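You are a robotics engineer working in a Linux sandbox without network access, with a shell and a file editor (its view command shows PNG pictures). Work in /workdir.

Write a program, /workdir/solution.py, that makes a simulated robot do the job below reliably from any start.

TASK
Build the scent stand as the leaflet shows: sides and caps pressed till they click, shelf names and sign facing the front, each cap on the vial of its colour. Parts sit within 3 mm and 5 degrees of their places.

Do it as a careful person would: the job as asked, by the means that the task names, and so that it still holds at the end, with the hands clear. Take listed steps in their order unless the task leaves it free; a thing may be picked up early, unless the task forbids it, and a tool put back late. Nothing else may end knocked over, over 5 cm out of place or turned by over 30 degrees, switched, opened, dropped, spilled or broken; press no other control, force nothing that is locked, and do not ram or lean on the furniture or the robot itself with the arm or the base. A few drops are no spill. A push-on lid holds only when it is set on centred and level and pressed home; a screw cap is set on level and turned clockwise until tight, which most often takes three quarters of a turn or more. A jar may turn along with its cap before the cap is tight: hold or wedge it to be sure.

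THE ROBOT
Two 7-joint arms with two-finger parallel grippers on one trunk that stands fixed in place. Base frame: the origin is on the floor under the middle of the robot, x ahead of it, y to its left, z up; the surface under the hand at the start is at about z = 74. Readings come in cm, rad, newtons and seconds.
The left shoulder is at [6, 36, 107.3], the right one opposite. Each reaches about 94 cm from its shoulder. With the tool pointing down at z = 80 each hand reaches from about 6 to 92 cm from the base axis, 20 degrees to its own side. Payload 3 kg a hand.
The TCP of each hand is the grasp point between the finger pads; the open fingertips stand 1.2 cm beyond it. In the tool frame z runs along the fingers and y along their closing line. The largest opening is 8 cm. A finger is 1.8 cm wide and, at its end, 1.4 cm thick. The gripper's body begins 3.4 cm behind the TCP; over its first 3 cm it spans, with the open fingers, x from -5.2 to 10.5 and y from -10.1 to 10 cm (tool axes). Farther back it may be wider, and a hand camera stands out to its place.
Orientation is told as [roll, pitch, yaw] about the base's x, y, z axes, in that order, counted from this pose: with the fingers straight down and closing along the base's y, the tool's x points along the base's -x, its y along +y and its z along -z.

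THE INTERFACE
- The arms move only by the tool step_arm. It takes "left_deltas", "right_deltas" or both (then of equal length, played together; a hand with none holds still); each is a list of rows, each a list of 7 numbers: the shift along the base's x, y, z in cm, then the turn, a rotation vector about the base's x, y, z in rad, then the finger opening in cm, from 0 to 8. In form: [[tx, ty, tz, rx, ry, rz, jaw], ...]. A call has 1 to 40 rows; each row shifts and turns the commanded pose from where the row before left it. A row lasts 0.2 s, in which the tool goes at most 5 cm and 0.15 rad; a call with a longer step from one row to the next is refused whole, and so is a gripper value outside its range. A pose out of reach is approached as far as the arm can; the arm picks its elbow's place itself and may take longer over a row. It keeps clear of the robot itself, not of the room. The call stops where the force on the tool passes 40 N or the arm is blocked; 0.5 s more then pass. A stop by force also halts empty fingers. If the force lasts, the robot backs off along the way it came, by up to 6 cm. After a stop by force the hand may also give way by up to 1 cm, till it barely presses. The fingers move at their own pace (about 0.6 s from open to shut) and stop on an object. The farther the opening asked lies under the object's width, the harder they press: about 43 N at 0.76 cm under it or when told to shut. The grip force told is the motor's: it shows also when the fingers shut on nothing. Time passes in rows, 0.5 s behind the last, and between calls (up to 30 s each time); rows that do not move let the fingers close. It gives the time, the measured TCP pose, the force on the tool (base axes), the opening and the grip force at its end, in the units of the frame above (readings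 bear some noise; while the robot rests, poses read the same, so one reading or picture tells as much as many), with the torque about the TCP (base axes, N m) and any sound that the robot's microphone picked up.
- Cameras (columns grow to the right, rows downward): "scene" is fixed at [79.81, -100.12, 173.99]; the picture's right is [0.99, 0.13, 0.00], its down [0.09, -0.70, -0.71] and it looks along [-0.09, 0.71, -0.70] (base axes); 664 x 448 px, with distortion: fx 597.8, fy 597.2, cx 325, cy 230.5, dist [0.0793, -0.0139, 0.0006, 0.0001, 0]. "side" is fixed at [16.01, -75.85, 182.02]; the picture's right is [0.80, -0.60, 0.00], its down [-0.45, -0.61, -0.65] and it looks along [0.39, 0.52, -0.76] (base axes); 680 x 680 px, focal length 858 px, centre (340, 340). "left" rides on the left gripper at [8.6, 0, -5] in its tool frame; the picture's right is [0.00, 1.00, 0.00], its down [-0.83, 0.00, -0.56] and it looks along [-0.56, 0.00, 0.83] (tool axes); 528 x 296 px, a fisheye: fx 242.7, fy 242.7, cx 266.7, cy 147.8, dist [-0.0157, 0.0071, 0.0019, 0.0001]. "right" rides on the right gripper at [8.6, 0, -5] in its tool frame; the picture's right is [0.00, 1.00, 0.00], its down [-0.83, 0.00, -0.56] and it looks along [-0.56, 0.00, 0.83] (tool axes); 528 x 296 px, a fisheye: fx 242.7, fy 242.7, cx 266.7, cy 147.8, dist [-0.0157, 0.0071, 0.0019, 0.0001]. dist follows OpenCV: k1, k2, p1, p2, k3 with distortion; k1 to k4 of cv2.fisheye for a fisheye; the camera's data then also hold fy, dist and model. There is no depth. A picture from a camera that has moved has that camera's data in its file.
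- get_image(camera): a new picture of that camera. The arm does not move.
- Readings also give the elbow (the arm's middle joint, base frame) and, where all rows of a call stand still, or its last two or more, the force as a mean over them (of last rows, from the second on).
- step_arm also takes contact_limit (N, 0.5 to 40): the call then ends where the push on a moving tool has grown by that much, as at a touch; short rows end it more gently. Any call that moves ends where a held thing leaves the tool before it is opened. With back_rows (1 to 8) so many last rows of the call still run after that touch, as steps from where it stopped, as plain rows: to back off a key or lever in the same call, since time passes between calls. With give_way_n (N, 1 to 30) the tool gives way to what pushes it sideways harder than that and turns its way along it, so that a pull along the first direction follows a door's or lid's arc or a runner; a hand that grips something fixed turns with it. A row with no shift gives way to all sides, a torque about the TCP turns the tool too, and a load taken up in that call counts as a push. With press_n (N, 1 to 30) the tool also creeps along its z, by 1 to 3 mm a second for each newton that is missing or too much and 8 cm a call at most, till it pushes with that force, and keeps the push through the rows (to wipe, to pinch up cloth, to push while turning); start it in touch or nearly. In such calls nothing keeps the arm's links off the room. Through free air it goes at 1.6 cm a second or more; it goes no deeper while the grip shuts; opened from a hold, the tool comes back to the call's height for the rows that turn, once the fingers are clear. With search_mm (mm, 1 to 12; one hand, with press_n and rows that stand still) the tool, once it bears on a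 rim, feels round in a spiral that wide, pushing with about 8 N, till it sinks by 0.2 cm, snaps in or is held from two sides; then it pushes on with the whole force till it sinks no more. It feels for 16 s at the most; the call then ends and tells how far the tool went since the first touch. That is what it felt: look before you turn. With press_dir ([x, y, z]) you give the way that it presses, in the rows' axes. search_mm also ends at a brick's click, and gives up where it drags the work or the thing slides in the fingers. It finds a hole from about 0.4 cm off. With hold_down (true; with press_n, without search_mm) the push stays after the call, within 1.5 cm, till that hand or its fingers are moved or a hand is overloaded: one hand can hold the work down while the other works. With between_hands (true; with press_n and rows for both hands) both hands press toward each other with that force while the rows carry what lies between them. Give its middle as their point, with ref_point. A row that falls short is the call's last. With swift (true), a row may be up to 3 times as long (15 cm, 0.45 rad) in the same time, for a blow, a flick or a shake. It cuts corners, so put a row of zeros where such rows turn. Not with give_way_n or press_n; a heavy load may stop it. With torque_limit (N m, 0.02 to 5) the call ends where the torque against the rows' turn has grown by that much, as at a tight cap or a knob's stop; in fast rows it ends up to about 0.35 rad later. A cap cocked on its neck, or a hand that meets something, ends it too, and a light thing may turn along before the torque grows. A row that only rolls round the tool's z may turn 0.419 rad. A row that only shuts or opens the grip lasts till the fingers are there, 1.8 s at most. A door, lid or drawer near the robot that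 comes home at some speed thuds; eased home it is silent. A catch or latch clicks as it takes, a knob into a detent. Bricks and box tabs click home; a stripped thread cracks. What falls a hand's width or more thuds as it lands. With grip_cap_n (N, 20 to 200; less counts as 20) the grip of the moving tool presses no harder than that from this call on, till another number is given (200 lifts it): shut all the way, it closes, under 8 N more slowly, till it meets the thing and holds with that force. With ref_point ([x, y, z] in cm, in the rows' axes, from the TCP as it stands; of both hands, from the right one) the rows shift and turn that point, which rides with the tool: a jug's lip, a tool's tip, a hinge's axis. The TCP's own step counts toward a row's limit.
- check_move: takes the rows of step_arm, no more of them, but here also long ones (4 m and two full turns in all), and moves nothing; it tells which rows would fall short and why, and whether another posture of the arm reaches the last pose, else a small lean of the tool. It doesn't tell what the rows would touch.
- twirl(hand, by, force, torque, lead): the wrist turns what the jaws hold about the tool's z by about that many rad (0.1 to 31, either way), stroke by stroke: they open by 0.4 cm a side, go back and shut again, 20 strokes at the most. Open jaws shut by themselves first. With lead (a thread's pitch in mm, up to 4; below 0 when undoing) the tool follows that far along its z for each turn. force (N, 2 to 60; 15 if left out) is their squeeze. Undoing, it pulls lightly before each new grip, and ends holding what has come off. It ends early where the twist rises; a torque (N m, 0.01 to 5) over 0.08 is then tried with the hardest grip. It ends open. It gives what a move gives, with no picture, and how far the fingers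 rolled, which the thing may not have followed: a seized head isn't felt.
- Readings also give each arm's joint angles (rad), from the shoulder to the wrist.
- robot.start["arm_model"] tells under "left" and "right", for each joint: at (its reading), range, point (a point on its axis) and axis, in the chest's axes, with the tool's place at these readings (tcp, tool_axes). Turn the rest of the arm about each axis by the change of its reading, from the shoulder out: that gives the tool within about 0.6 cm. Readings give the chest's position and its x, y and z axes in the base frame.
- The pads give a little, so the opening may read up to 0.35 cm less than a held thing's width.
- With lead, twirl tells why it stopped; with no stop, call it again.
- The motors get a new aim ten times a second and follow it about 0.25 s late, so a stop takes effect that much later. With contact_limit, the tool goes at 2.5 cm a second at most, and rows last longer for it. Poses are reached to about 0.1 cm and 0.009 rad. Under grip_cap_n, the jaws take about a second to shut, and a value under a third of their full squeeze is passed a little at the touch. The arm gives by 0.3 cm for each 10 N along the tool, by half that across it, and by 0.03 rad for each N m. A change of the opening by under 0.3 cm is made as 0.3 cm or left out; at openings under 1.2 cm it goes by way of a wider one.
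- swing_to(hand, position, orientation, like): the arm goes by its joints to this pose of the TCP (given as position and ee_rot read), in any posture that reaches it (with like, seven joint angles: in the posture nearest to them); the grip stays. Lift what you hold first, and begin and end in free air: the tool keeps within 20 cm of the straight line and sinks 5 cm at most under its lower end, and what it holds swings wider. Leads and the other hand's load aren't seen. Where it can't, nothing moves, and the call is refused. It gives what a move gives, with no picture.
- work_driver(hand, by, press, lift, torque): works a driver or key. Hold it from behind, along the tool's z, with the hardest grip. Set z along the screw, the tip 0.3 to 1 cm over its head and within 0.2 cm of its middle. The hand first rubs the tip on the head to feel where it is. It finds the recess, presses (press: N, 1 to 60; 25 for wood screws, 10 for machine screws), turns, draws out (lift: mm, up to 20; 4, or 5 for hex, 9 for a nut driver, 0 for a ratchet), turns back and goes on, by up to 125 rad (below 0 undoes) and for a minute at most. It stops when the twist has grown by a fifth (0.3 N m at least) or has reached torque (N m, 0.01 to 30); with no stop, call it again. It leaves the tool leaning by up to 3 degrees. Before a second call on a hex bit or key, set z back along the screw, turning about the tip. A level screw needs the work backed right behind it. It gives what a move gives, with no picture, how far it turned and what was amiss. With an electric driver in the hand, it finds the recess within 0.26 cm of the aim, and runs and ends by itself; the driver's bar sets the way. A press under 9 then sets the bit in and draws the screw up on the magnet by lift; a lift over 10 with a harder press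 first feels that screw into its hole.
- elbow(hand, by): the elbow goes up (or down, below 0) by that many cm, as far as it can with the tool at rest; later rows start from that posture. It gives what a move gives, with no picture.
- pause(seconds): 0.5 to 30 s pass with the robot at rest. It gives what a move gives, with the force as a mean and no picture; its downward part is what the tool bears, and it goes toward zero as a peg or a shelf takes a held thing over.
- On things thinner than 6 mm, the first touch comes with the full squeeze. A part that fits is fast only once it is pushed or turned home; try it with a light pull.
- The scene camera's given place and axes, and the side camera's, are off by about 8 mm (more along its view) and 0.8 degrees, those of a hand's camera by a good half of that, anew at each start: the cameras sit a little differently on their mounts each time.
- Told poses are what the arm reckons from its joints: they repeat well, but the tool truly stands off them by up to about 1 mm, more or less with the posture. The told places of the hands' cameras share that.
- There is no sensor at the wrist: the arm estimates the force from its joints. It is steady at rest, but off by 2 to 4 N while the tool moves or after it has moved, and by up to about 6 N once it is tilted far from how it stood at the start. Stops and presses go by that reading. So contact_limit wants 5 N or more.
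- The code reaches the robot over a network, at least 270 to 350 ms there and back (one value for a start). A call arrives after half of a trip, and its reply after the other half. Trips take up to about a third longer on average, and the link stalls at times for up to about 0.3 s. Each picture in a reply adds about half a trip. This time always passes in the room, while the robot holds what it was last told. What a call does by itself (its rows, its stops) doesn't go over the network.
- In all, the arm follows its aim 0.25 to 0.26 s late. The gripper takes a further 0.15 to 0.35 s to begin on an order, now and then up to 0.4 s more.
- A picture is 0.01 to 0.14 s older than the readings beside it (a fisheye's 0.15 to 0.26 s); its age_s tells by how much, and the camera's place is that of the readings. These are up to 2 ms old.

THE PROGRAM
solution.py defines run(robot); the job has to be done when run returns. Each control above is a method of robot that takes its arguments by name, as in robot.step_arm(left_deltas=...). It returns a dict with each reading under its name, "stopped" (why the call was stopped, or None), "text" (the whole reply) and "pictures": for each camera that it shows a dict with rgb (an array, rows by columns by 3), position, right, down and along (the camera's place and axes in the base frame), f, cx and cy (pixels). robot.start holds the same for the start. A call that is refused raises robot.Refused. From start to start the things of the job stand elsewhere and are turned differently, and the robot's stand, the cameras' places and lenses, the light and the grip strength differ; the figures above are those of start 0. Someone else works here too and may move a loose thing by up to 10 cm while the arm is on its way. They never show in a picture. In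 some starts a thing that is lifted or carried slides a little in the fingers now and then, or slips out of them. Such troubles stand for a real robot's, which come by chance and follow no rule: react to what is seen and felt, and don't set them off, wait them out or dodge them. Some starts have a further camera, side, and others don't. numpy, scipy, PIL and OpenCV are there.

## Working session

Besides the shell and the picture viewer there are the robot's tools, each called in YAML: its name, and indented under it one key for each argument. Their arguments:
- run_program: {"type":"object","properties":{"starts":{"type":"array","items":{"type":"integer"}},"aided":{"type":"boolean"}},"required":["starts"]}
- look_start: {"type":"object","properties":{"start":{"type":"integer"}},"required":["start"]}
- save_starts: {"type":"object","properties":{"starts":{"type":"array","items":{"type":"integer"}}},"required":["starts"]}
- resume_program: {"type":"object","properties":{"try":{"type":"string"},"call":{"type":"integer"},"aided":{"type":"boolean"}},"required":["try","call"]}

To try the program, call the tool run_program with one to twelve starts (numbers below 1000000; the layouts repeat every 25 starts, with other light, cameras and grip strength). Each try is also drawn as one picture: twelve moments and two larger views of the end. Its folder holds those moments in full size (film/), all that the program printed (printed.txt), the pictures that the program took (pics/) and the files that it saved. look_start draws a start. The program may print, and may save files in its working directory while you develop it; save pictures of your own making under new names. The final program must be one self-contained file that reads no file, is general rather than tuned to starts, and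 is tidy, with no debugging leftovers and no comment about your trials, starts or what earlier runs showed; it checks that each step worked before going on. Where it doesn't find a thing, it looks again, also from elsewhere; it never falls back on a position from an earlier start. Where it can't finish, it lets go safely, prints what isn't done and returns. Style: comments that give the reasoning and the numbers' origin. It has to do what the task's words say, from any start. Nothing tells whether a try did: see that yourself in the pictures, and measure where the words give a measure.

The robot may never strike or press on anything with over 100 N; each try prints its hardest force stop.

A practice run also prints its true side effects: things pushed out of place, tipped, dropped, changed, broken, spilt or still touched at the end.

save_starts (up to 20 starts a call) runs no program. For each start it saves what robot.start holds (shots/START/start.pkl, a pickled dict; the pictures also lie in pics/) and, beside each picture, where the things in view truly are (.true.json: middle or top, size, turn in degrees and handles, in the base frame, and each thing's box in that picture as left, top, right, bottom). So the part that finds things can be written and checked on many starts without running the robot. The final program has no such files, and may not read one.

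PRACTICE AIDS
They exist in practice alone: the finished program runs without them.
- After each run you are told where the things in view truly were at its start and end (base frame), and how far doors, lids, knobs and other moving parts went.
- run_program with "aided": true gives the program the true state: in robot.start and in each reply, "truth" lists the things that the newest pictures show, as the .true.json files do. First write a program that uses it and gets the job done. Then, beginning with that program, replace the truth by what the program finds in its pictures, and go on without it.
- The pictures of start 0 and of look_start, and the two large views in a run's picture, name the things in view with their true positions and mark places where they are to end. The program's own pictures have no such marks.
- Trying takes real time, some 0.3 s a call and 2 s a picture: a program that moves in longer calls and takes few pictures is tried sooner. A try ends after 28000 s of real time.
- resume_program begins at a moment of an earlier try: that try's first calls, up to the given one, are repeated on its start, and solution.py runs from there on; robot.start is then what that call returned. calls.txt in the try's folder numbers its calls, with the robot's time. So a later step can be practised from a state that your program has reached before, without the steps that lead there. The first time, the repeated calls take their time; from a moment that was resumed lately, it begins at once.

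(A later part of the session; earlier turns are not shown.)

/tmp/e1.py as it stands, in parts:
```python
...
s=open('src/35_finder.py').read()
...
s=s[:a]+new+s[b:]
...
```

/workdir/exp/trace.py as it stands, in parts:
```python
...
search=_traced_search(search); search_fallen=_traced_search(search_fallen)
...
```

```bash
cd /workdir && cat src/20_parts.py | sed -n 1,298p
```

```text
# ---------------------------------------------------------------------------
# The kit: shapes of its parts and what the leaflet asks for
# ---------------------------------------------------------------------------

# What tells a part's front from its back: on the face with this normal, the points `ink` differ from
# the points `blank`, in the direction `colour` of (log red/green, log blue/green, log brightness).
Mark = namedtuple('Mark', 'normal ink blank colour')
BRIGHTER = np.array([0.0, 0.0, 1.0])


class Shape:
    """A part in its own frame: solids (to hide and to hit things), visible edges and coloured skin."""

    EDGE_STEP = 0.4  # spacing of edge samples: about 3 px from the usual viewing distance
    SKIN_STEP = 0.6  # spacing of skin samples: finer than the thinnest piece of the gripper

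    def __init__(self, kind, tone):
        self.kind, self.tone = kind, tone
        self.mark = None  # only where the outline does not show the front
        self.boxes, self.rods, self.hulls, self.edges, self.faces = [], [], [], [], []

    def line(self, start, end):
        start, end = np.array(start, float), np.array(end, float)
        length = np.linalg.norm(end - start)
        inset = min(0.3, 0.3 * length)  # corners are rounded and blurred
        along = spaced(inset, length - inset, self.EDGE_STEP)[:, None]
        self.edges.append((start + along * unit(end - start), unit(end - start) + 0 * along))

    def loop(self, corners):
        for start, end in zip(corners, corners[1:] + corners[:1]):
            self.line(start, end)

    def rectangle(self, x, half_x, half_y, z):
        self.loop([(x + i * half_x, j * half_y, z) for i, j in ((-1, -1), (1, -1), (1, 1), (-1, 1))])

    def ring(self, x, y, radius, z):
        angle = np.linspace(0, 2 * np.pi, max(12, int(20 * radius)), endpoint=False)
        cos, sin = np.cos(angle), np.sin(angle)
        self.edges.append((np.c_[x + radius * cos, y + radius * sin, z + 0 * cos], np.c_[-sin, cos, 0 * cos]))

    def block(self, half_x, half_y, height):
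        """A box that stands on z = 0, with all its edges."""
        self.box((-half_x, -half_y, 0), (half_x, half_y, height))
        self.rectangle(0, half_x, half_y, 0)
        self.rectangle(0, half_x, half_y, height)
        for x, y in itertools.product((-half_x, half_x), (-half_y, half_y)):
            self.line((x, y, 0), (x, y, height))

    def box(self, low, high):
        self.boxes.append((np.array(low, float), np.array(high, float)))
        self.hulls.append(np.array(list(itertools.product(*np.linspace(low, high, 3).T))))
        for axis, (sign, level) in itertools.product(range(3), ((-1, low), (1, high))):
            points = lattice(*(np.where(np.arange(3) == axis, level, end) for end in (low, high)), self.SKIN_STEP)
            self.faces.append((points, sign * np.eye(3)[axis] + 0 * points, None))

    def rod(self, x, y, radius, bottom, top, tone=None, top_tone=None):
        """A cylinder along z; its outline depends on the view, so it has no fixed edges."""
        self.rods.append((x, y, radius, bottom, top))
        angle = np.linspace(0, 2 * np.pi, max(6, int(12 * radius)), endpoint=False)
        outward = np.c_[np.cos(angle), np.sin(angle), 0 * angle]
        self.hulls.append(np.vstack([(x, y, z) + radius * outward for z in (bottom, top)]))
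        for z in spaced(bottom, top, self.SKIN_STEP):
            self.faces.append(((x, y, z) + radius * outward, outward, tone))
        disc = np.vstack([np.zeros((1, 3))] + [r * outward for r in spaced(0, radius, self.SKIN_STEP)[1:-1]])
        self.faces.append(((x, y, top) + disc, UP + 0 * disc, top_tone))
        self.faces.append(((x, y, bottom) + disc, 0 * disc - UP, top_tone))

    def finish(self):
        self.edge_points = np.vstack([points for points, _ in self.edges])
        self.edge_tangents = np.vstack([tangents for _, tangents in self.edges])
        self.edge_numbers = np.concatenate([[k] * len(points) for k, (points, _) in enumerate(self.edges)])
        skin = np.vstack([points for points, _, _ in self.faces])
        normals = np.vstack([normals for _, normals, _ in self.faces])
        tones = np.concatenate([[tone or self.tone] * len(points) for points, _, tone in self.faces])
        outside = self.distance(skin + 0.05 * normals) > 0
        self.skin, self.normals, self.tones = skin[outside], normals[outside], tones[outside]
        self.low, self.high = self.skin.min(axis=0), self.skin.max(axis=0)
        self.middle = (self.low + self.high) / 2
        self.radius = np.linalg.norm(self.high - self.middle)
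        return self

    def distance(self, points):
        """Signed distance of points from the solid."""
        distances = [box_distance(points, low, high) for low, high in self.boxes]
        for x, y, radius, bottom, top in self.rods:
            radial = np.stack([np.hypot(points[..., 0] - x, points[..., 1] - y), points[..., 2]], axis=-1)
            distances.append(box_distance(radial, (-radius, bottom), (radius, top)))
        return np.min(distances, axis=0)

    def outline(self, eye):
        """Edge samples seen from `eye` (in this frame): points, tangents and the number of each edge."""
        points, tangents, numbers = [self.edge_points], [self.edge_tangents], [self.edge_numbers]
        for k, (x, y, radius, bottom, top) in enumerate(self.rods):
            toward = np.arctan2(eye[1] - y, eye[0] - x)
            spread = np.arccos(min(1.0, radius / (np.hypot(eye[0] - x, eye[1] - y) + 1e-9)))
            heights = spaced(bottom + 0.25, top - 0.25, self.EDGE_STEP)[:, None]
            for j, angle in enumerate((toward - spread, toward + spread)):
                points.append((x + radius * np.cos(angle), y + radius * np.sin(angle), 0) + heights * UP)
                tangents.append(UP + 0 * heights)
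                numbers.append(np.full(len(heights), len(self.edges) + 2 * k + j))
        return np.vstack(points), np.vstack(tangents), np.concatenate(numbers)

    def hides(self, eye, points, shrink=0.03):
        """Which of the sight lines from `eye` to the points pass through the solid."""
        rays = points - eye + 1e-9
        hidden = np.zeros(len(points), bool)
        for low, high in self.boxes:
            first, second = (low + shrink - eye) / rays, (high - shrink - eye) / rays
            enter, leave = np.minimum(first, second).max(axis=1), np.maximum(first, second).min(axis=1)
            hidden |= np.maximum(enter, 0) < np.minimum(leave, 1)
        for x, y, radius, bottom, top in self.rods:
            offset = eye[:2] - (x, y)
            square = (rays[:, :2] ** 2).sum(axis=1)
            nearest = -(rays[:, :2] @ offset) / square
            half = np.sqrt(np.maximum(nearest ** 2 - (offset @ offset - (radius - shrink) ** 2) / square, 0))
            first, second = (bottom + shrink - eye[2]) / rays[:, 2], (top - shrink - eye[2]) / rays[:, 2]
            enter = np.maximum(nearest - half, np.minimum(first, second))
            leave = np.minimum(nearest + half, np.maximum(first, second))
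            hidden |= np.maximum(enter, 0) < np.minimum(leave, 1)
        return hidden


# Sizes of the kit in cm, measured on its parts.  Every part's frame has x to the right and y to the
# back, as seen from the stand's front, and its origin in the middle of the face that it stands on.
FRONT = np.array([0.0, -1.0, 0.0])
PLANK = 1.8            # thickness of the board and the shelves
SIDE_X = 8.5           # the slots, and so the sides and all pegs, stand this far from the middle
TENON = 1.0            # a side's tenon reaches this far into its slot
STEP_FRONTS = (-8.7, -3.5, 1.7, 6.9)  # three steps and the post
STEP_TOPS = (1.85, 4.85, 7.85, 13.6)
PEG_YS = (-6.1, -0.9, 4.3, 7.8)
PEG = 1.2              # height of a peg
POCKET_X, POCKET_RADIUS, POCKET_DEPTH = 4.0, 1.6, 1.0
VIAL_HEIGHT = 5.9
CAP_HEIGHT = 1.8
CAP_OVERLAP = 1.35     # a cap that is home reaches this far down the neck
RACK_HEIGHT, RACK_SLOTS = 1.6, (-3.0, 3.0)

# The leaflet, from the lowest shelf in front to the highest: the shelf, its left vial, its right vial.
LEAFLET = (('brown', 'orange', 'blue'), ('pink', 'red', 'purple'), ('cream', 'yellow', 'green'))


def board_shape():
    shape = Shape('board', 'brown')
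    shape.block(10.95, 9.45, PLANK)  # 22 x 19 less the bevel
    for x in (-SIDE_X, SIDE_X):
        shape.rectangle(x, 0.7, 4.12, PLANK)
    shape.loop([(-2.15, -5.95, PLANK), (2.15, -5.95, PLANK), (0, -8.4, PLANK)])  # the arrow at the front
    arrow = lattice((-0.7, -7.2, PLANK), (0.7, -6.4, PLANK), 0.2)
    shape.mark = Mark(UP, arrow, np.vstack([arrow + (x, 0, 0) for x in (-4, 4)]), BRIGHTER)
    return shape.finish()


def add_side(shape, x=0.0, z=0.0):
    """A stepped side with its shoulder at height z."""
    profile = [(STEP_FRONTS[0], z)]
    for front, back, height, peg_y in zip(STEP_FRONTS, STEP_FRONTS[1:] + (8.7,), STEP_TOPS, PEG_YS):
        top = z + height
        shape.box((x - 0.6, front, z), (x + 0.6, back, top))
        shape.rod(x, peg_y, 0.37, top, top + PEG)
        shape.ring(x, peg_y, 0.37, top + PEG)
        profile += [(front, top), (back, top)]
    profile.append((8.7, z))
    shape.box((x - 0.6, -4, z - TENON), (x + 0.6, 4, z))
    for face in (x - 0.6, x + 0.6):
        shape.loop([(face, *corner) for corner in profile + [(4, z), (4, z - TENON), (-4, z - TENON), (-4, z)]])
    for corner in profile:
        shape.line((x - 0.6, *corner), (x + 0.6, *corner))


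def side_shape():
    shape = Shape('side', 'beech')
    add_side(shape)
    return shape.finish()


def rack_shape(loaded=False):
    shape = Shape('rack', 'beech')
    shape.block(5.45, 6.0, RACK_HEIGHT)
    for x in RACK_SLOTS if loaded else ():
        add_side(shape, x, RACK_HEIGHT)
    return shape.finish()


def shelf_shape(colour, left_scent, right_scent):
    shape = Shape('shelf', colour)
    shape.block(10.97, 2.39, PLANK)
    swatch = lattice((-8.8, -2.4, 0.7), (-7.6, -2.4, 1.1), 0.2)  # each name has its vial's colour beside it
    shape.mark = Mark(FRONT, swatch, swatch * (-1, 1, 1), unit(hue_of(left_scent) - hue_of(right_scent)))
    for sign in (-1, 1):
        shape.ring(sign * SIDE_X, 0, 0.43, PLANK)
        shape.ring(sign * SIDE_X, 0, 0.43, 0)
        shape.ring(sign * POCKET_X, 0, POCKET_RADIUS, PLANK)
    return shape.finish()


def sign_shape():
    shape = Shape('sign', 'black')
    shape.block(10.96, 0.89, 4.2)
    # The title is shorter than the line under it, so these patches also tell if the sign is upside down.
    title, beside = (lattice((left, -0.9, 2.6), (right, -0.9, 3.2), 0.2) for left, right in ((-3.6, 3.6), (4.6, 7.4)))
    shape.mark = Mark(FRONT, title, np.vstack([beside, beside * (-1, 1, 1)]), BRIGHTER)
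    return shape.finish()


def vial_shape(colour):
    shape = Shape('vial', colour)
    shape.rod(0, 0, 1.5, 0, 4.5, colour, 'glass')
    shape.rod(0, 0, 0.9, 4.5, VIAL_HEIGHT - 0.03, 'glass', 'cream')
    for z in (0.08, 0.48, 4.36):  # the bevelled foot, and the label's edges
        shape.ring(0, 0, 1.5, z)
    shape.ring(0, 0, 0.73, VIAL_HEIGHT)  # the white stopper
    return shape.finish()


def cap_shape(colour):
    shape = Shape('cap', colour)
    shape.rod(0, 0, 1.33, 0, CAP_HEIGHT - 0.08)  # the top's rim is bevelled
    shape.ring(0, 0, 1.3, CAP_HEIGHT - 0.06)
    shape.ring(0, 0, 1.33, 0.05)
    shape.ring(0, 0, 1.0, 0)
    circle = np.array([about('z', angle)[0] for angle in range(0, 360, 15)])
    shape.mark = Mark(-UP, 0.7 * circle, 1.14 * circle, -BRIGHTER)  # the hollow is darker than its rim
    return shape.finish()


# The turns that bring each face of a box down.
FACES = np.array([about('x', angle) for angle in (0, 90, 180, 270)] + [about('y', 90), about('y', 270)])


def resting(shape, axes):
    """The pose in which a shape, turned as by `axes`, settles on the table, with its middle over the origin."""
    down = -axes[2]
    face = np.sign(down) * (np.abs(down) == np.abs(down).max())
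    if not shape.boxes and abs(down[2]) < 0.7:
        face = unit(down * (1, 1, 0))
    axes = turn(swing_between(axes @ face, -UP)) @ axes
    return pose(np.r_[-axes[:2] @ shape.middle, TABLE - (shape.skin @ axes[2]).min()], axes)


class Thing:
    """A part of the kit, with all that is known about where it is and where it belongs.

    It belongs at `seat`, in the frame of the first of its `bearers`, and slides into that by `depth`.
    """

    def __init__(self, name, shape, bearers=(), seat=(0, 0, 0), depth=0.0):
        self.name, self.shape, self.kind = name, shape, shape.kind
        self.bearers, self.seat, self.depth = list(bearers), pose(seat), depth
        self.round = not shape.boxes
        self.clicks = self.kind in ('side', 'cap')
        self.pose = None
        self.mounted = False
        self.pushes = 0      # how often it was pushed with the fingertips since it was put in
        self.jammed = False  # whether such a push has left it standing proud

    @property
    def middle(self):
        return apply(self.pose, self.shape.middle)

    @property
    def upright(self):
        return tilt_of(self.pose[:3, 2]) < 8  # more than a fit is off by

    @property
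    def home(self):
        bearer = self.bearers[0]
        return (bearer.pose if bearer.mounted else bearer.home) @ self.seat

    def gap_to(self, other_pose):
        """How far any point of it is from where another pose has it; a round thing may be spun."""
        points = self.shape.skin * ((0, 0, 1) if self.round else 1)
        return np.linalg.norm(apply(self.pose, points) - apply(other_pose, points), axis=1).max()

    def at(self, other_pose):
        """A stand-in for this thing at another pose, to plan with."""
        twin = copy.copy(self)
        twin.pose = other_pose
        return twin


def make_kit():
    """The board, and the other parts in the order of the leaflet's steps."""
    board = Thing('board', board_shape())
    board.mounted = True
    sides = [Thing(f'{hand} side', side_shape(), [board], (x, 0, PLANK), TENON)
             for hand, x in (('left', -SIDE_X), ('right', SIDE_X))]
    shelves, vials, caps = [], [], []
    for (colour, *scents), y, z in zip(LEAFLET, PEG_YS, STEP_TOPS):
        shelves.append(Thing(f'{colour} shelf', shelf_shape(colour, *scents), [board] + sides, (0, y, PLANK + z), PEG))
        for scent, x in zip(scents, (-POCKET_X, POCKET_X)):
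            pocket, neck = (x, 0, PLANK - POCKET_DEPTH), (0, 0, VIAL_HEIGHT - CAP_OVERLAP)
            vials.append(Thing(f'{scent} vial', vial_shape(scent), shelves[-1:], pocket, POCKET_DEPTH))
            caps.append(Thing(f'{scent} cap', cap_shape(scent), vials[-1:], neck, CAP_OVERLAP))
    sign = Thing('sign', sign_shape(), [board] + sides, (0, PEG_YS[-1], PLANK + STEP_TOPS[-1]), PEG)
    return board, sides + shelves + [sign] + vials + caps
```

```bash
cd /workdir && cat lg.sh; for r in runs/022_* runs/024_* runs/025_* runs/034_*; do n=$(basename $r); W=220 ./lg.sh $n 0 2000 | grep -B3 'fit .* board+' | awk -v n=$n '/fit .* board\+/{print n, $0}' ; done > v/boardfits.txt; wc -l v/boardfits.txt; python - <<'E'
import re
rows=[]
for l in open('/workdir/v/boardfits.txt'):
    m=re.search(r'^(\S+) c(\d+) fit \d+ board\+ \[(.*?)\] \[(.*?)\] s(\S+)/(\S+) n(\d+)',l)
    if m:
        t=[float(x) for x in m[3].split()]; r=[float(x) for x in m[4].split()]
        rows.append((int(m[7]),m[1],int(m[2]),t,r,float(m[5]),float(m[6])))
rows.sort()
for r in rows[:50]: print(r)
print('weak')
for r in sorted(rows,key=lambda r:r[6])[:25]: print(r)
print('yaw')
for r in sorted(rows,key=lambda r:-abs(r[4][2]))[:25]: print(r)
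E
```

```text
#!/bin/sh
# lg.sh run [from-call [to-call]]: compact log
awk -v a=${2:-0} -v b=${3:-99999} '/^ *[0-9.]+ c[0-9]+/{n=substr($2,2)+0; if(n>=a&&n<=b) print}' runs/$1/log.txt | sed -E "s/^ *[0-9.]+ //; s/ +/ /g; s/'//g; s/\{contact_limit: 7.0\}/CL/; s/stopped in row [0-9]+ \([a-z]+ hand\): F changed by as much as was asked/TOUCH/; s/press_n: /P/; s/give_way_n: /gw/; s/-0\.0+([] ])/0\1/g; s/([[ ])0\.0+([] ])/\10\2/g; s/([[ \/s-])0\./\1./g; s/\{hand: [a-z]+\}/relax/" | cut -c1-${W:-170}
1635 v/boardfits.txt
(56, '025_start57', 139, [0.1, 0.04, -0.05], [0.0, 0.0, 0.2], 1.0, 1.0)
(60, '034_start204', 130, [0.04, 0.01, 0.0], [0.0, 0.0, -0.4], 0.93, 0.86)
(103, '022_start1', 108, [0.1, 0.06, -0.04], [0.0, 0.1, 0.0], 0.93, 0.83)
(106, '024_start45', 147, [-0.05, 0.0, 0.0], [0.0, 0.0, 0.3], 0.91, 0.84)
(107, '025_start52', 177, [-0.03, 0.01, 0.03], [0.1, 0.0, -0.7], 0.96, 0.92)
(109, '022_start14', 174, [0.03, -0.03, 0.0], [0.0, 0.0, -0.4], 0.89, 0.81)
(114, '022_start16', 174, [0.13, -0.01, -0.02], [0.0, 0.0, 0.1], 0.88, 0.69)
(119, '025_start65', 160, [0.01, 0.09, -0.04], [0.0, 0.0, 0.1], 0.89, 0.88)
(121, '034_start203', 160, [0.0, -0.06, -0.05], [0.0, 0.0, -0.5], 0.88, 0.74)
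(124, '024_start49', 178, [0.05, -0.11, -0.02], [0.0, 0.0, -0.2], 0.94, 0.9)
(131, '024_start28', 160, [-0.01, -0.18, -0.04], [0.0, 0.0, -0.5], 0.84, 0.77)
(134, '034_start209', 157, [0.02, -0.12, -0.05], [0.0, 0.0, -0.6], 0.88, 0.8)
(135, '022_start17', 158, [0.03, -0.14, 0.01], [0.0, 0.0, -0.3], 0.88, 0.82)
(135, '025_start57', 121, [-0.08, 0.06, 0.04], [0.0, 0.0, -0.4], 0.9, 0.89)
(137, '024_start31', 147, [-0.01, 0.01, -0.02], [0.0, 0.0, -0.1], 0.88, 0.8)
(138, '022_start7', 318, [0.05, 0.08, 0.09], [0.0, 0.0, 0.3], 0.89, 0.79)
(139, '024_start36', 152, [-0.01, -0.07, 0.03], [0.0, 0.0, -0.2], 0.94, 0.89)
(140, '024_start44', 175, [0.02, -0.08, 0.0], [0.0, 0.0, 0.0], 0.8, 0.63)
(142, '024_start30', 186, [0.01, 0.04, 0.03], [0.0, 0.0, 0.2], 0.87, 0.81)
(143, '022_start12', 226, [0.0, 0.12, 0.02], [0.0, 0.0, 0.2], 0.87, 0.78)
(143, '022_start16', 118, [-0.02, -0.04, -0.02], [0.1, 0.0, -0.1], 0.92, 0.91)
(144, '022_start15', 540, [0.02, -0.18, 0.0], [0.0, 0.0, -0.5], 0.92, 0.89)
(144, '022_start18', 199, [-0.01, 0.05, 0.0], [0.0, 0.0, -0.1], 0.85, 0.64)
(146, '022_start14', 111, [-0.01, -0.04, 0.05], [0.0, 0.0, -0.3], 0.86, 0.75)
(146, '034_start200', 164, [0.0, -0.14, 0.02], [0.0, 0.0, -0.3], 0.88, 0.85)
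(147, '024_start45', 113, [0.01, 0.0, -0.02], [0.0, 0.1, -0.3], 0.9, 0.87)
(150, '034_start201', 195, [-0.04, -0.08, -0.06], [0.0, 0.0, -0.4], 0.93, 0.9)
(150, '034_start205', 169, [-0.05, -0.05, -0.04], [0.0, 0.0, 0.3], 0.91, 0.87)
(150, '034_start211', 163, [-0.15, -0.11, -0.03], [0.0, 0.0, -0.4], 0.89, 0.72)
(151, '022_start1', 237, [0.01, -0.07, 0.01], [0.0, 0.0, 0.0], 0.91, 0.86)
(152, '022_start2', 155, [0.0, 0.02, -0.06], [0.0, 0.0, -0.5], 0.95, 0.95)
(152, '034_start201', 144, [0.06, -0.09, 0.01], [0.0, 0.0, -0.3], 0.98, 0.97)
(154, '034_start202', 167, [-0.06, -0.02, 0.04], [0.0, 0.0, -0.5], 0.92, 0.87)
(155, '034_start200', 114, [0.02, -0.1, 0.07], [0.0, 0.0, -0.1], 0.93, 0.87)
(156, '024_start30', 109, [-0.03, 0.08, 0.01], [0.0, 0.0, -0.5], 0.95, 0.92)
(158, '034_start207', 108, [-0.21, 0.04, -0.02], [0.0, 0.0, -0.1], 0.87, 0.87)
(159, '022_start13', 216, [0.04, -0.11, 0.0], [0.1, 0.0, 0.0], 0.97, 0.95)
(160, '025_start54', 246, [0.0, 0.01, 0.04], [0.0, 0.0, -0.7], 0.84, 0.74)
(161, '034_start205', 122, [0.02, -0.04, -0.05], [0.0, -0.1, -0.5], 0.89, 0.85)
(163, '022_start15', 508, [-0.06, -0.07, -0.04], [0.1, 0.0, 0.2], 0.93, 0.91)
(163, '024_start45', 131, [-0.05, 0.0, 0.03], [0.0, 0.0, -0.3], 0.91, 0.89)
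(166, '022_start12', 124, [0.05, -0.11, -0.07], [-0.1, 0.0, 0.0], 0.86, 0.76)
(167, '025_start51', 111, [0.12, 0.05, -0.05], [-0.1, 0.2, -0.3], 0.96, 0.92)
(170, '024_start25', 109, [0.05, -0.02, -0.05], [0.0, 0.1, -0.1], 0.92, 0.9)
(174, '024_start46', 143, [0.0, -0.04, -0.03], [0.0, 0.0, -0.1], 0.89, 0.84)
(176, '022_start14', 87, [0.0, -0.04, -0.07], [0.0, 0.0, 0.3], 0.94, 0.86)
(177, '034_start206', 146, [-0.08, 0.02, -0.01], [0.0, 0.0, -0.1], 0.93, 0.92)
(181, '025_start57', 172, [0.02, -0.03, 0.02], [0.0, 0.0, -0.1], 0.95, 0.92)
(183, '025_start53', 110, [0.06, -0.02, 0.01], [0.0, 0.0, -0.1], 0.9, 0.9)
(184, '024_start49', 114, [-0.05, 0.03, -0.01], [0.1, 0.0, -0.3], 0.98, 0.98)
weak
(304, '025_start63', 183, [-0.05, 0.11, 0.03], [0.0, 0.0, 0.1], 0.4, 0.36)
(829, '034_start211', 206, [0.0, -0.03, -0.02], [-0.1, -0.1, 0.0], 0.62, 0.48)
(801, '034_start211', 199, [0.19, 0.16, 0.08], [-0.1, -0.1, 0.0], 0.65, 0.51)
(428, '025_start62', 128, [-0.02, -0.02, 0.0], [0.1, 0.0, 0.0], 0.63, 0.52)
(463, '034_start205', 87, [0.08, 0.01, 0.04], [0.0, 0.0, 0.0], 0.77, 0.52)
(383, '034_start204', 105, [0.03, -0.04, 0.03], [-0.2, -0.1, 0.0], 0.63, 0.53)
(565, '022_start15', 547, [-0.01, 0.19, -0.05], [-0.1, 0.0, 0.3], 0.77, 0.53)
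(401, '024_start44', 119, [0.01, -0.04, 0.02], [-0.1, -0.1, 0.1], 0.63, 0.54)
(440, '025_start65', 168, [0.0, -0.1, 0.02], [-0.1, -0.2, 0.0], 0.75, 0.55)
(824, '022_start17', 192, [0.04, 0.11, 0.05], [0.1, -0.2, 0.1], 0.67, 0.55)
(346, '034_start204', 114, [-0.02, 0.01, -0.01], [0.0, 0.0, 0.0], 0.72, 0.56)
(405, '022_start12', 149, [0.02, -0.04, 0.01], [0.1, -0.1, 0.1], 0.67, 0.56)
(364, '022_start7', 210, [-0.03, 0.1, 0.1], [-0.1, 0.0, 0.0], 0.63, 0.57)
(509, '022_start13', 335, [0.0, -0.02, -0.02], [-0.1, 0.0, 0.3], 0.61, 0.57)
(845, '025_start53', 186, [0.02, 0.0, -0.02], [-0.2, -0.1, -0.2], 0.68, 0.57)
(2445, '025_start63', 194, [-0.02, 0.09, -0.04], [-0.1, 0.1, 0.1], 0.62, 0.57)
(589, '034_start206', 182, [0.02, 0.07, -0.04], [0.1, -0.1, -0.4], 0.62, 0.58)
(876, '034_start202', 235, [-0.03, 0.0, 0.0], [0.1, 0.0, 0.0], 0.67, 0.58)
(428, '022_start4', 231, [-0.01, 0.02, -0.06], [-0.1, -0.1, 0.1], 0.85, 0.59)
(440, '025_start53', 84, [-0.09, -0.01, 0.01], [0.0, 0.1, 0.1], 0.78, 0.59)
(511, '022_start13', 342, [-0.02, 0.01, -0.03], [-0.1, 0.0, 0.1], 0.62, 0.59)
(569, '022_start7', 325, [0.08, -0.14, 0.01], [0.0, 0.0, 0.0], 0.7, 0.59)
(647, '024_start25', 212, [0.0, 0.03, -0.01], [0.1, -0.1, 0.1], 0.64, 0.59)
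(649, '025_start65', 225, [-0.07, 0.07, 0.0], [0.1, -0.2, 0.2], 0.64, 0.59)
(851, '025_start52', 258, [0.03, 0.1, 0.1], [-0.1, 0.1, -0.2], 0.65, 0.59)
yaw
(568, '024_start48', 205, [0.06, 0.32, -0.03], [-0.2, 0.0, -2.3], 0.79, 0.67)
(267, '034_start206', 71, [0.12, -0.01, 0.01], [0.0, 0.0, 0.8], 0.94, 0.93)
(332, '022_start13', 134, [0.07, -0.16, -0.02], [-0.1, 0.0, -0.8], 0.87, 0.86)
(386, '025_start53', 163, [0.18, -0.1, 0.1], [-0.1, 0.1, 0.8], 0.92, 0.88)
(107, '025_start52', 177, [-0.03, 0.01, 0.03], [0.1, 0.0, -0.7], 0.96, 0.92)
(160, '025_start54', 246, [0.0, 0.01, 0.04], [0.0, 0.0, -0.7], 0.84, 0.74)
(599, '025_start62', 375, [0.06, -0.02, 0.06], [0.0, 0.0, 0.7], 0.79, 0.75)
(603, '025_start62', 383, [-0.02, -0.03, -0.09], [0.0, 0.0, -0.7], 0.74, 0.6)
(134, '034_start209', 157, [0.02, -0.12, -0.05], [0.0, 0.0, -0.6], 0.88, 0.8)
(448, '022_start16', 299, [0.01, -0.08, -0.03], [0.1, 0.0, 0.6], 0.9, 0.83)
(459, '024_start31', 381, [0.04, -0.11, 0.08], [-0.2, 0.1, -0.6], 0.88, 0.85)
(490, '025_start53', 170, [-0.08, 0.05, 0.0], [0.0, 0.1, -0.6], 0.91, 0.86)
(699, '034_start206', 180, [-0.07, -0.08, 0.06], [0.2, -0.1, 0.6], 0.76, 0.73)
(121, '034_start203', 160, [0.0, -0.06, -0.05], [0.0, 0.0, -0.5], 0.88, 0.74)
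(131, '024_start28', 160, [-0.01, -0.18, -0.04], [0.0, 0.0, -0.5], 0.84, 0.77)
(144, '022_start15', 540, [0.02, -0.18, 0.0], [0.0, 0.0, -0.5], 0.92, 0.89)
(152, '022_start2', 155, [0.0, 0.02, -0.06], [0.0, 0.0, -0.5], 0.95, 0.95)
(154, '034_start202', 167, [-0.06, -0.02, 0.04], [0.0, 0.0, -0.5], 0.92, 0.87)
(156, '024_start30', 109, [-0.03, 0.08, 0.01], [0.0, 0.0, -0.5], 0.95, 0.92)
(161, '034_start205', 122, [0.02, -0.04, -0.05], [0.0, -0.1, -0.5], 0.89, 0.85)
(198, '025_start64', 88, [-0.1, -0.07, 0.08], [0.0, -0.1, 0.5], 0.95, 0.92)
(220, '022_start16', 101, [-0.09, -0.09, 0.07], [0.0, 0.1, 0.5], 0.87, 0.86)
(226, '025_start52', 151, [-0.06, 0.03, 0.1], [0.0, 0.0, 0.5], 0.96, 0.95)
(228, '022_start13', 127, [-0.07, -0.09, -0.02], [0.0, 0.0, 0.5], 0.9, 0.9)
(242, '034_start209', 71, [0.11, 0.04, 0.11], [0.0, 0.1, -0.5], 0.83, 0.82)
```

```bash
cd /workdir && cat src/30_sight.py
```

```text
# ---------------------------------------------------------------------------
# Sight: pictures of the hand cameras, and fitting the parts' edges to them
# ---------------------------------------------------------------------------

# Tones of the parts, measured against the table's so that light and colour cast drop out: ranges of
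# hue (degrees in the plane of log red/green and log blue/green), saturation (the distance in that
# plane) and log brightness.
TONES = {'red': ((-14, 10), (0.5, 2.0), (-2.0, 0.4)),
         'orange': ((-55, -21), (0.5, 1.6), (-1.9, 0.4)),
         'yellow': ((-98, -70), (0.45, 2.0), (-1.7, 0.7)),
         'green': ((-168, -112), (0.22, 1.5), (-2.1, 0.4)),
         'blue': ((102, 152), (0.28, 1.3), (-2.0, 0.4)),
         'purple': ((45, 85), (0.28, 1.3), (-1.9, 0.5)),
         'pink': ((0, 43), (0.16, 0.6), (-1.0, 0.8)),
         'brown': ((-46, -15), (0.17, 0.62), (-1.7, 0.0)),
         'beech': ((-72, -47), (0.17, 0.85), (-1.4, 0.6)),
         'glass': ((-45, 12), (0.25, 1.1), (-4.0, -1.2)),
         'cream': ((-200, 200), (-1, 0.22), (0.12, 2.0)),
         'black': ((-200, 200), (-1, 0.2), (-4.0, -0.42))}  # facing up it mirrors the ceiling, and is only dark grey
TONE_BLUR = (8, 0.1, 0.12)  # the ranges fade out over this much

# All that the arms reach of the table.
AREA = np.array([[18.0, -66.0], [104.0, 66.0]])


def hue_of(tone):
    """A tone's direction in (log red/green, log blue/green, log brightness)."""
    return about('z', np.mean(TONES[tone][0]))[:, 0]


def likeness(tones, tone):
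    """How well each of an array of hues, saturations and brightnesses is one of the TONES, from 0 to 1."""
    low, high = np.float32(TONES[tone]).T
    return np.clip(0.5 + np.minimum(tones - low, high - tones) / np.float32(TONE_BLUR), 0, 1).prod(axis=-1)


def plane(area, z, step):
    """A grid of points over an area, at one height."""
    x, y = np.meshgrid(*(np.arange(low, high + 1e-6, step) for low, high in area.T), indexing='ij')
    return np.stack([x, y, z + 0 * x], axis=-1)


def unhidden(eye, points, things):
    """Which points are seen from `eye` past all the things."""
    seen = np.ones(len(points), bool)
    sights = unit(points - eye)
    for thing in things:
        toward, into = thing.middle - eye, inverse(thing.pose)
        near = seen & (toward @ toward - np.maximum(sights @ toward, 0) ** 2 < thing.shape.radius ** 2)
        if near.any():
            seen[near] = ~thing.shape.hides(apply(into, eye), apply(into, points[near]))
    return seen


def edge_strength(slopes):
    """From 0 to 1: grain gives slopes of up to 3 levels a pixel, a clear edge has 15 or more."""
    return np.clip((slopes - 3) / 12, 0, 1)


class View:
    """One picture of a hand camera."""

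    FIELD = 250  # px from the centre; beyond it the fisheye's picture darkens

    def __init__(self, arm, picture, tool, opening):
        self.arm, self.tool = arm, tool
        self.wobble = np.eye(4)  # error of this one reading of the arm's pose
        self.focal = np.array([picture['f'], picture['fy']])
        self.centre = np.array([picture['cx'], picture['cy']])
        self.distortion = [*picture['dist'][::-1], 1]
        self.rgb = cv2.GaussianBlur(picture['rgb'].astype(np.float32), (0, 0), 0.5)
        self.size = np.array(self.rgb.shape[1::-1])
        self.usable = np.zeros(self.rgb.shape[:2], np.uint8)
        cv2.circle(self.usable, tuple(int(c) for c in self.size // 2), self.FIELD, 1, -1)
        self.usable[:4] = self.usable[-4:] = 0
        for low, high in finger_boxes(opening):
            self.paint(self.usable, apply(tool, lattice(np.subtract(low, 0.1), np.add(high, 0.1), 1)), 0)

    @property
    def camera(self):
        return self.tool @ self.arm.told_mount @ self.arm.mount @ self.wobble

    def project(self, points):
        local = apply(inverse(self.camera), points)
        radial = np.hypot(local[..., 0], local[..., 1]) + 1e-9
        angle = np.minimum(np.arctan2(radial, local[..., 2]), 1.4)  # beyond this all is out of the picture
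        scale = angle * np.polyval(self.distortion, angle ** 2) / radial
        return local[..., :2] * scale[..., None] * self.focal + self.centre

    def paint(self, image, points, value):
        """Fill the outline that a convex set of points has in the picture."""
        cv2.fillConvexPoly(image, cv2.convexHull(np.round(self.project(points)).astype(np.int32)), value)

    def covered(self, things):
        mask = np.zeros_like(self.usable)
        for thing in things:
            for corners in thing.shape.hulls:
                self.paint(mask, apply(thing.pose, corners), 1)
        return mask

    def at(self, image, pixels):
        """Values of an image at the nearest pixels; its border stands for all outside."""
        columns, rows = np.moveaxis(np.clip(np.round(pixels), 0, self.size - 1).astype(int), -1, 0)
        return image[rows, columns]

    def logs(self):
        """Log red/green, log blue/green and log brightness; 10 levels are added to calm the dark."""
        red, green, blue = np.moveaxis(np.log(self.rgb + 10), 2, 0)
        return np.dstack([red - green, blue - green, np.log(self.rgb.mean(axis=2) + 10)])

    @cached_property
    def tones(self):
        """Hue, saturation and brightness of each pixel, against the table's.

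        The table is the commonest of the nearly grey colours.  Its brightness is taken locally, for the shadows.
        """
        inside = np.zeros_like(self.usable)
        self.paint(inside, plane(AREA * (1, 0.75) + [[12, 0], [-12, 0]], TABLE, 4).reshape(-1, 3), 1)
        inside &= self.usable
        logs = self.logs()
        chroma, bright = logs[..., :2], logs[..., 2]
        lit = chroma[(inside > 0) & (bright > 4)]
        counts, reds, blues = np.histogram2d(*lit.T, (24, 32), [[-0.12, 0.12], [-0.3, 0.02]])
        red, blue = np.unravel_index(ndimage.gaussian_filter(counts, 1.5).argmax(), counts.shape)
        chroma = chroma - np.float32([reds[red:red + 2].mean(), blues[blue:blue + 2].mean()])
        saturation = np.linalg.norm(chroma, axis=2)
        table = np.float32(inside * (saturation < 0.05) * (bright > 3.8)) + 1e-6
        usual = np.average(bright, weights=table)
        local = (cv2.blur(table * bright, (91, 91)) + 0.02 * usual) / (cv2.blur(table, (91, 91)) + 0.02)
        return np.dstack([np.degrees(np.arctan2(chroma[..., 1], chroma[..., 0])), saturation, bright - local])

    @cached_property
    def plain(self):
        """Pixels that are grey and even, like the bare table."""
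        _, saturation, bright = cv2.split(self.tones)
        spread = cv2.morphologyEx(cv2.GaussianBlur(bright, (0, 0), 0.8), cv2.MORPH_GRADIENT, np.ones((5, 5), np.uint8))
        return (cv2.blur(saturation, (3, 3)) < 0.08) & (spread < 0.2) & (bright > -0.9)

    @cached_property
    def edges(self):
        """How clearly each pixel lies on an edge, from 0 to 1."""
        slopes = np.dstack([cv2.Sobel(self.rgb, cv2.CV_32F, *order) / 8 for order in ((1, 0), (0, 1))])
        return cv2.GaussianBlur(edge_strength(np.linalg.norm(slopes, axis=2)), (0, 0), 0.7)

    def shows(self, points, things):
        """Which points are in the picture, with neither the fingers nor one of the things before them."""
        shown = self.at(self.usable, self.project(points)) > 0
        shown[shown] = unhidden(self.camera[:3, 3], points[shown], things)
        return shown

    def edge_samples(self, things):
        """Points on the things' visible edges that have no parallel edge so near that the two would blur.

        Gives the points, the edges' normals in the picture, and the index of each point's thing.
        """
        parts = []
        for index, thing in enumerate(things):
            points, tangents, numbers = thing.shape.outline(apply(inverse(thing.pose), self.camera[:3, 3]))
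            parts.append((apply(thing.pose, points), tangents @ thing.pose[:3, :3].T, numbers + 1000 * index))
        points, tangents, numbers = (np.concatenate(part) for part in zip(*parts))
        shown = self.shows(points, things)
        points, tangents, numbers = points[shown], tangents[shown], numbers[shown]
        pixels = self.project(points)
        normals = unit(self.project(points + 0.01 * tangents) - pixels)[:, ::-1] * (-1, 1)
        first, second = cKDTree(pixels).query_pairs(6, output_type='ndarray').T
        close = ((numbers[first] != numbers[second])
                 & (np.abs((normals[first] * normals[second]).sum(axis=1)) > 0.8)
                 & (np.abs(((pixels[first] - pixels[second]) * normals[first]).sum(axis=1)) < 2.5))
        alone = np.ones(len(points), bool)
        alone[first[close]] = alone[second[close]] = False
        return points[alone], normals[alone], numbers[alone] // 1000

    def edge_offsets(self, points, normals, reach):
        """How far along its normal the picture's edge lies from each point (px), and a weight from 0 to 1."""
        steps = np.arange(-reach - 1.5, reach + 1.51, 0.5)
        line = self.project(points)[:, None] + normals[:, None] * steps[:, None]
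        profile = 0
        for aside in (-1, 0, 1):
            where = (line + aside * normals[:, None, ::-1] * (-1, 1)).astype(np.float32)
            profile = profile + cv2.remap(self.rgb, where[..., 0], where[..., 1], cv2.INTER_CUBIC) / 3
        slope, steps = np.linalg.norm(profile[:, 4:] - profile[:, :-4], axis=2) / 2, steps[3:-3]
        before, here, after = slope[:, :-2], slope[:, 1:-1], slope[:, 2:]
        peaks = here * (here >= before) * (here > after)
        best = np.arange(len(points)), np.argmax(peaks * np.exp(-(steps / reach) ** 2), axis=1)
        between = 0.25 * (before - after) / np.minimum(before - 2 * here + after, -1e-6)
        return (steps + np.clip(between, -0.5, 0.5))[best], edge_strength(peaks[best])

    def pull(self, points, normals):
        """How each point's picture moves along its normal as the point moves along x, y and z (px/cm)."""
        moved = self.project(points[:, None] + 0.01 * np.eye(3)) - self.project(points)[:, None]
        return (moved * normals[:, None]).sum(axis=2) / 0.01


def twist(values):
    return pose(values[:3], turn(values[3:]))


def leverage(pull, points, frame):
    """Change of the edge offsets with the shift and turn of a frame that carries the points."""
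    return np.c_[pull @ frame[:3, :3], np.cross(points - frame[:3, 3], pull) @ frame[:3, :3]]


class Body:
    """Things that move as one in a fit, and how far they may: shifts (cm) and turns (rad) in a frame."""

    def __init__(self, things, slack, frame=None):
        self.things, self.slack = things, np.array(slack, float)
        self.frame = pose(things[0].middle) if frame is None else frame
        self.moved = np.zeros(6)
        self.support = self.samples = 0  # share of the edge samples that met an edge, and their number
        self.weakest = 0                 # that share among the edges that pin it down in its least sure direction

    def move(self, values):
        motion = self.frame @ twist(values) @ inverse(self.frame)
        for thing in self.things:
            thing.pose = motion @ thing.pose
        self.frame, self.moved = motion @ self.frame, self.moved + values

    def rate(self, met, change):
        """A plank that has moved along its length still meets most edges, so each direction is rated too."""
        self.samples, self.support = len(met), met.sum() / max(len(met), 1)
        across = unit(change[:, :3]) @ np.array([turn(UP * angle)[0] for angle in np.radians(range(0, 180, 10))]).T
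        self.weakest = ((met @ across ** 2 + 1) / ((across ** 2).sum(axis=0) + 1)).min()


MOUNT_SLACK = np.repeat([0.5, 0.01], 3)     # as the robot's description gives it
WOBBLE_SLACK = np.repeat([0.04, 0.0015], 3)


def as_values(matrix):
    return np.r_[matrix[:3, 3], turn_between(np.eye(4), matrix)]


def fit(views, bodies, things, reaches, calibrate=False):
    """Move the bodies till their edges lie on the pictures' edges.

    `things` are all that may be in view.  Each round looks for edges within one of `reaches` (px).
    With `calibrate`, the cameras' mounts are fitted too.
    """
    arms = list({view.arm: None for view in views}) if calibrate else []
    wobbling = views if len(views) > 1 else []
    slack = np.concatenate([body.slack for body in bodies] + [MOUNT_SLACK] * len(arms) + [WOBBLE_SLACK] * len(wobbling))
    block = {item: slice(6 * k, 6 * k + 6) for k, item in enumerate(bodies + arms + wobbling)}
    owner = np.array([next((k for k, body in enumerate(bodies) if thing in body.things), -1) for thing in things])

    def equations(view, reach):
        """For the bodies' edge samples in a view: how their offsets change with the unknowns, what those offsets
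        are, how clear the edges are, and whose they are."""
        points, normals, index = view.edge_samples(things)
        points, normals, owners = (values[owner[index] >= 0] for values in (points, normals, owner[index]))
        if not len(points):
            return None
        pull, change = view.pull(points, normals), np.zeros((len(points), len(slack)))
        for k in np.unique(owners):
            own = owners == k
            change[own, block[bodies[k]]] = leverage(pull[own], points[own], bodies[k].frame)
        for item in {view, view.arm} & block.keys():
            change[:, block[item]] = -leverage(pull, points, view.camera)
        return change, *view.edge_offsets(points, normals, reach), owners

    def improve(reach):
        stacked = [np.concatenate(part) for part in zip(*filter(None, (equations(view, reach) for view in views)))]
        if not stacked:
            return
        change, offsets, strengths, owners = stacked
        gone = np.concatenate([body.moved for body in bodies] + [as_values(arm.mount) for arm in arms]
                              + [as_values(view.wobble) for view in wobbling])
        step = np.zeros(len(slack))
        for _ in range(5):  # least squares, reweighted so that stray edges count for little
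            errors = offsets - change @ step
            weights = strengths / (1 + (errors / (0.3 * reach)) ** 2) ** 2
            step = np.linalg.solve(change.T * weights @ change + np.diag(slack ** -2),
                                   weights * offsets @ change - gone / slack ** 2)
        for k, body in enumerate(bodies):
            body.move(step[block[body]])
            body.rate(((np.abs(errors) < 1) & (strengths > 0.1))[owners == k], change[owners == k, block[body]])
        for arm in arms:
            arm.mount = arm.mount @ twist(step[block[arm]])
        for view in wobbling:
            view.wobble = view.wobble @ twist(step[block[view]])

    for reach in reaches:
        improve(reach)
```

```bash
cd /workdir && ls runs/035_start203 | head -20; ls runs/035_start203/pics | head -30; cat exp/runs.py; cat mont.py
```

```text
calls.txt
ck101.pkl
ck128.pkl
ck148.pkl
ck163.pkl
ck196.pkl
ck224.pkl
ck242.pkl
ck264.pkl
ck279.pkl
film
film.png
fit104.jpg
fit111.jpg
fit118.jpg
fit131.jpg
fit138.jpg
fit145.jpg
fit151.jpg
fit163.jpg
125_left.json
125_left.png
128_left.json
128_left.png
134_left.json
134_left.png
136_left.json
136_left.png
144_left.json
144_left.png
147_right.json
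147_right.png
150_right.json
150_right.png
153_left.json
153_left.png
155_left.json
155_left.png
159_left.json
159_left.png
164_left.json
164_left.png
166_left.json
166_left.png
174_left.json
174_left.png
178_right.json
178_right.png
181_left.json
181_left.png
from exp.lib import *
import json,os
from PIL import Image
def load_run(run):
    """views of a traced run by call number; view.L has the beliefs at that look"""
    s=int(run.split('start')[1]); D=pickle.load(open(f'/workdir/runs/{run}/looks.pkl','rb')); views={}
    ck=sorted(glob.glob(f'/workdir/runs/{run}/ck*.pkl'))
    class R: Refused=Exception; start=pickle.load(open(ck[0],'rb'))['start'] if ck else FakeRobot(s).start
    link=Link(R); arms={k:Arm(link,k) for k in('left','right')}
    files=sorted((f for f in glob.glob(f'/workdir/runs/{run}/pics/*.png') if not os.path.basename(f).startswith('000')),key=lambda f:int(os.path.basename(f).split('_')[0]))
    files=files[len(files)-len(D['looks']):]
    for (n,L),f in zip(D['looks'].items(),files):
        j=json.load(open(f[:-4]+'.json')); j['rgb']=np.array(Image.open(f).convert('RGB')); a=arms[L['side']]; assert L['side'] in f
        a.mount=inverse(a.told_mount)@L['mount']; v=View(a,j,L['tool'],L['opening']); v.L=L; v.number=n; views[n]=v
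    return arms,views,D
def kit_at(v):
    kit=kit_dict()
    for k,p in v.L['poses'].items(): kit[k].pose=p.copy(); kit[k].mounted=k in v.L['mounted']
    if v.L['load']: kit[v.L['load']].pose=v.tool@v.L['hold']
    return kit,[t for t in kit.values() if t.pose is not None]
import sys
from PIL import Image, ImageDraw
# mont.py out cols scale files...
out=sys.argv[1]; cols=int(sys.argv[2]); s=float(sys.argv[3]); fs=sys.argv[4:]
ims=[Image.open(f).convert('RGB') for f in fs]
ims=[i.resize((int(i.width*s),int(i.height*s)),Image.BICUBIC) for i in ims]
w=max(i.width for i in ims); h=max(i.height for i in ims)
rows=(len(ims)+cols-1)//cols
M=Image.new('RGB',(w*cols,h*rows))
for k,i in enumerate(ims):
    ImageDraw.Draw(i).text((3,3),'/'.join(fs[k].split('/')[-3:]),fill=(255,255,0))
    M.paste(i,(k%cols*w,k//cols*h))
M.save(out)
```

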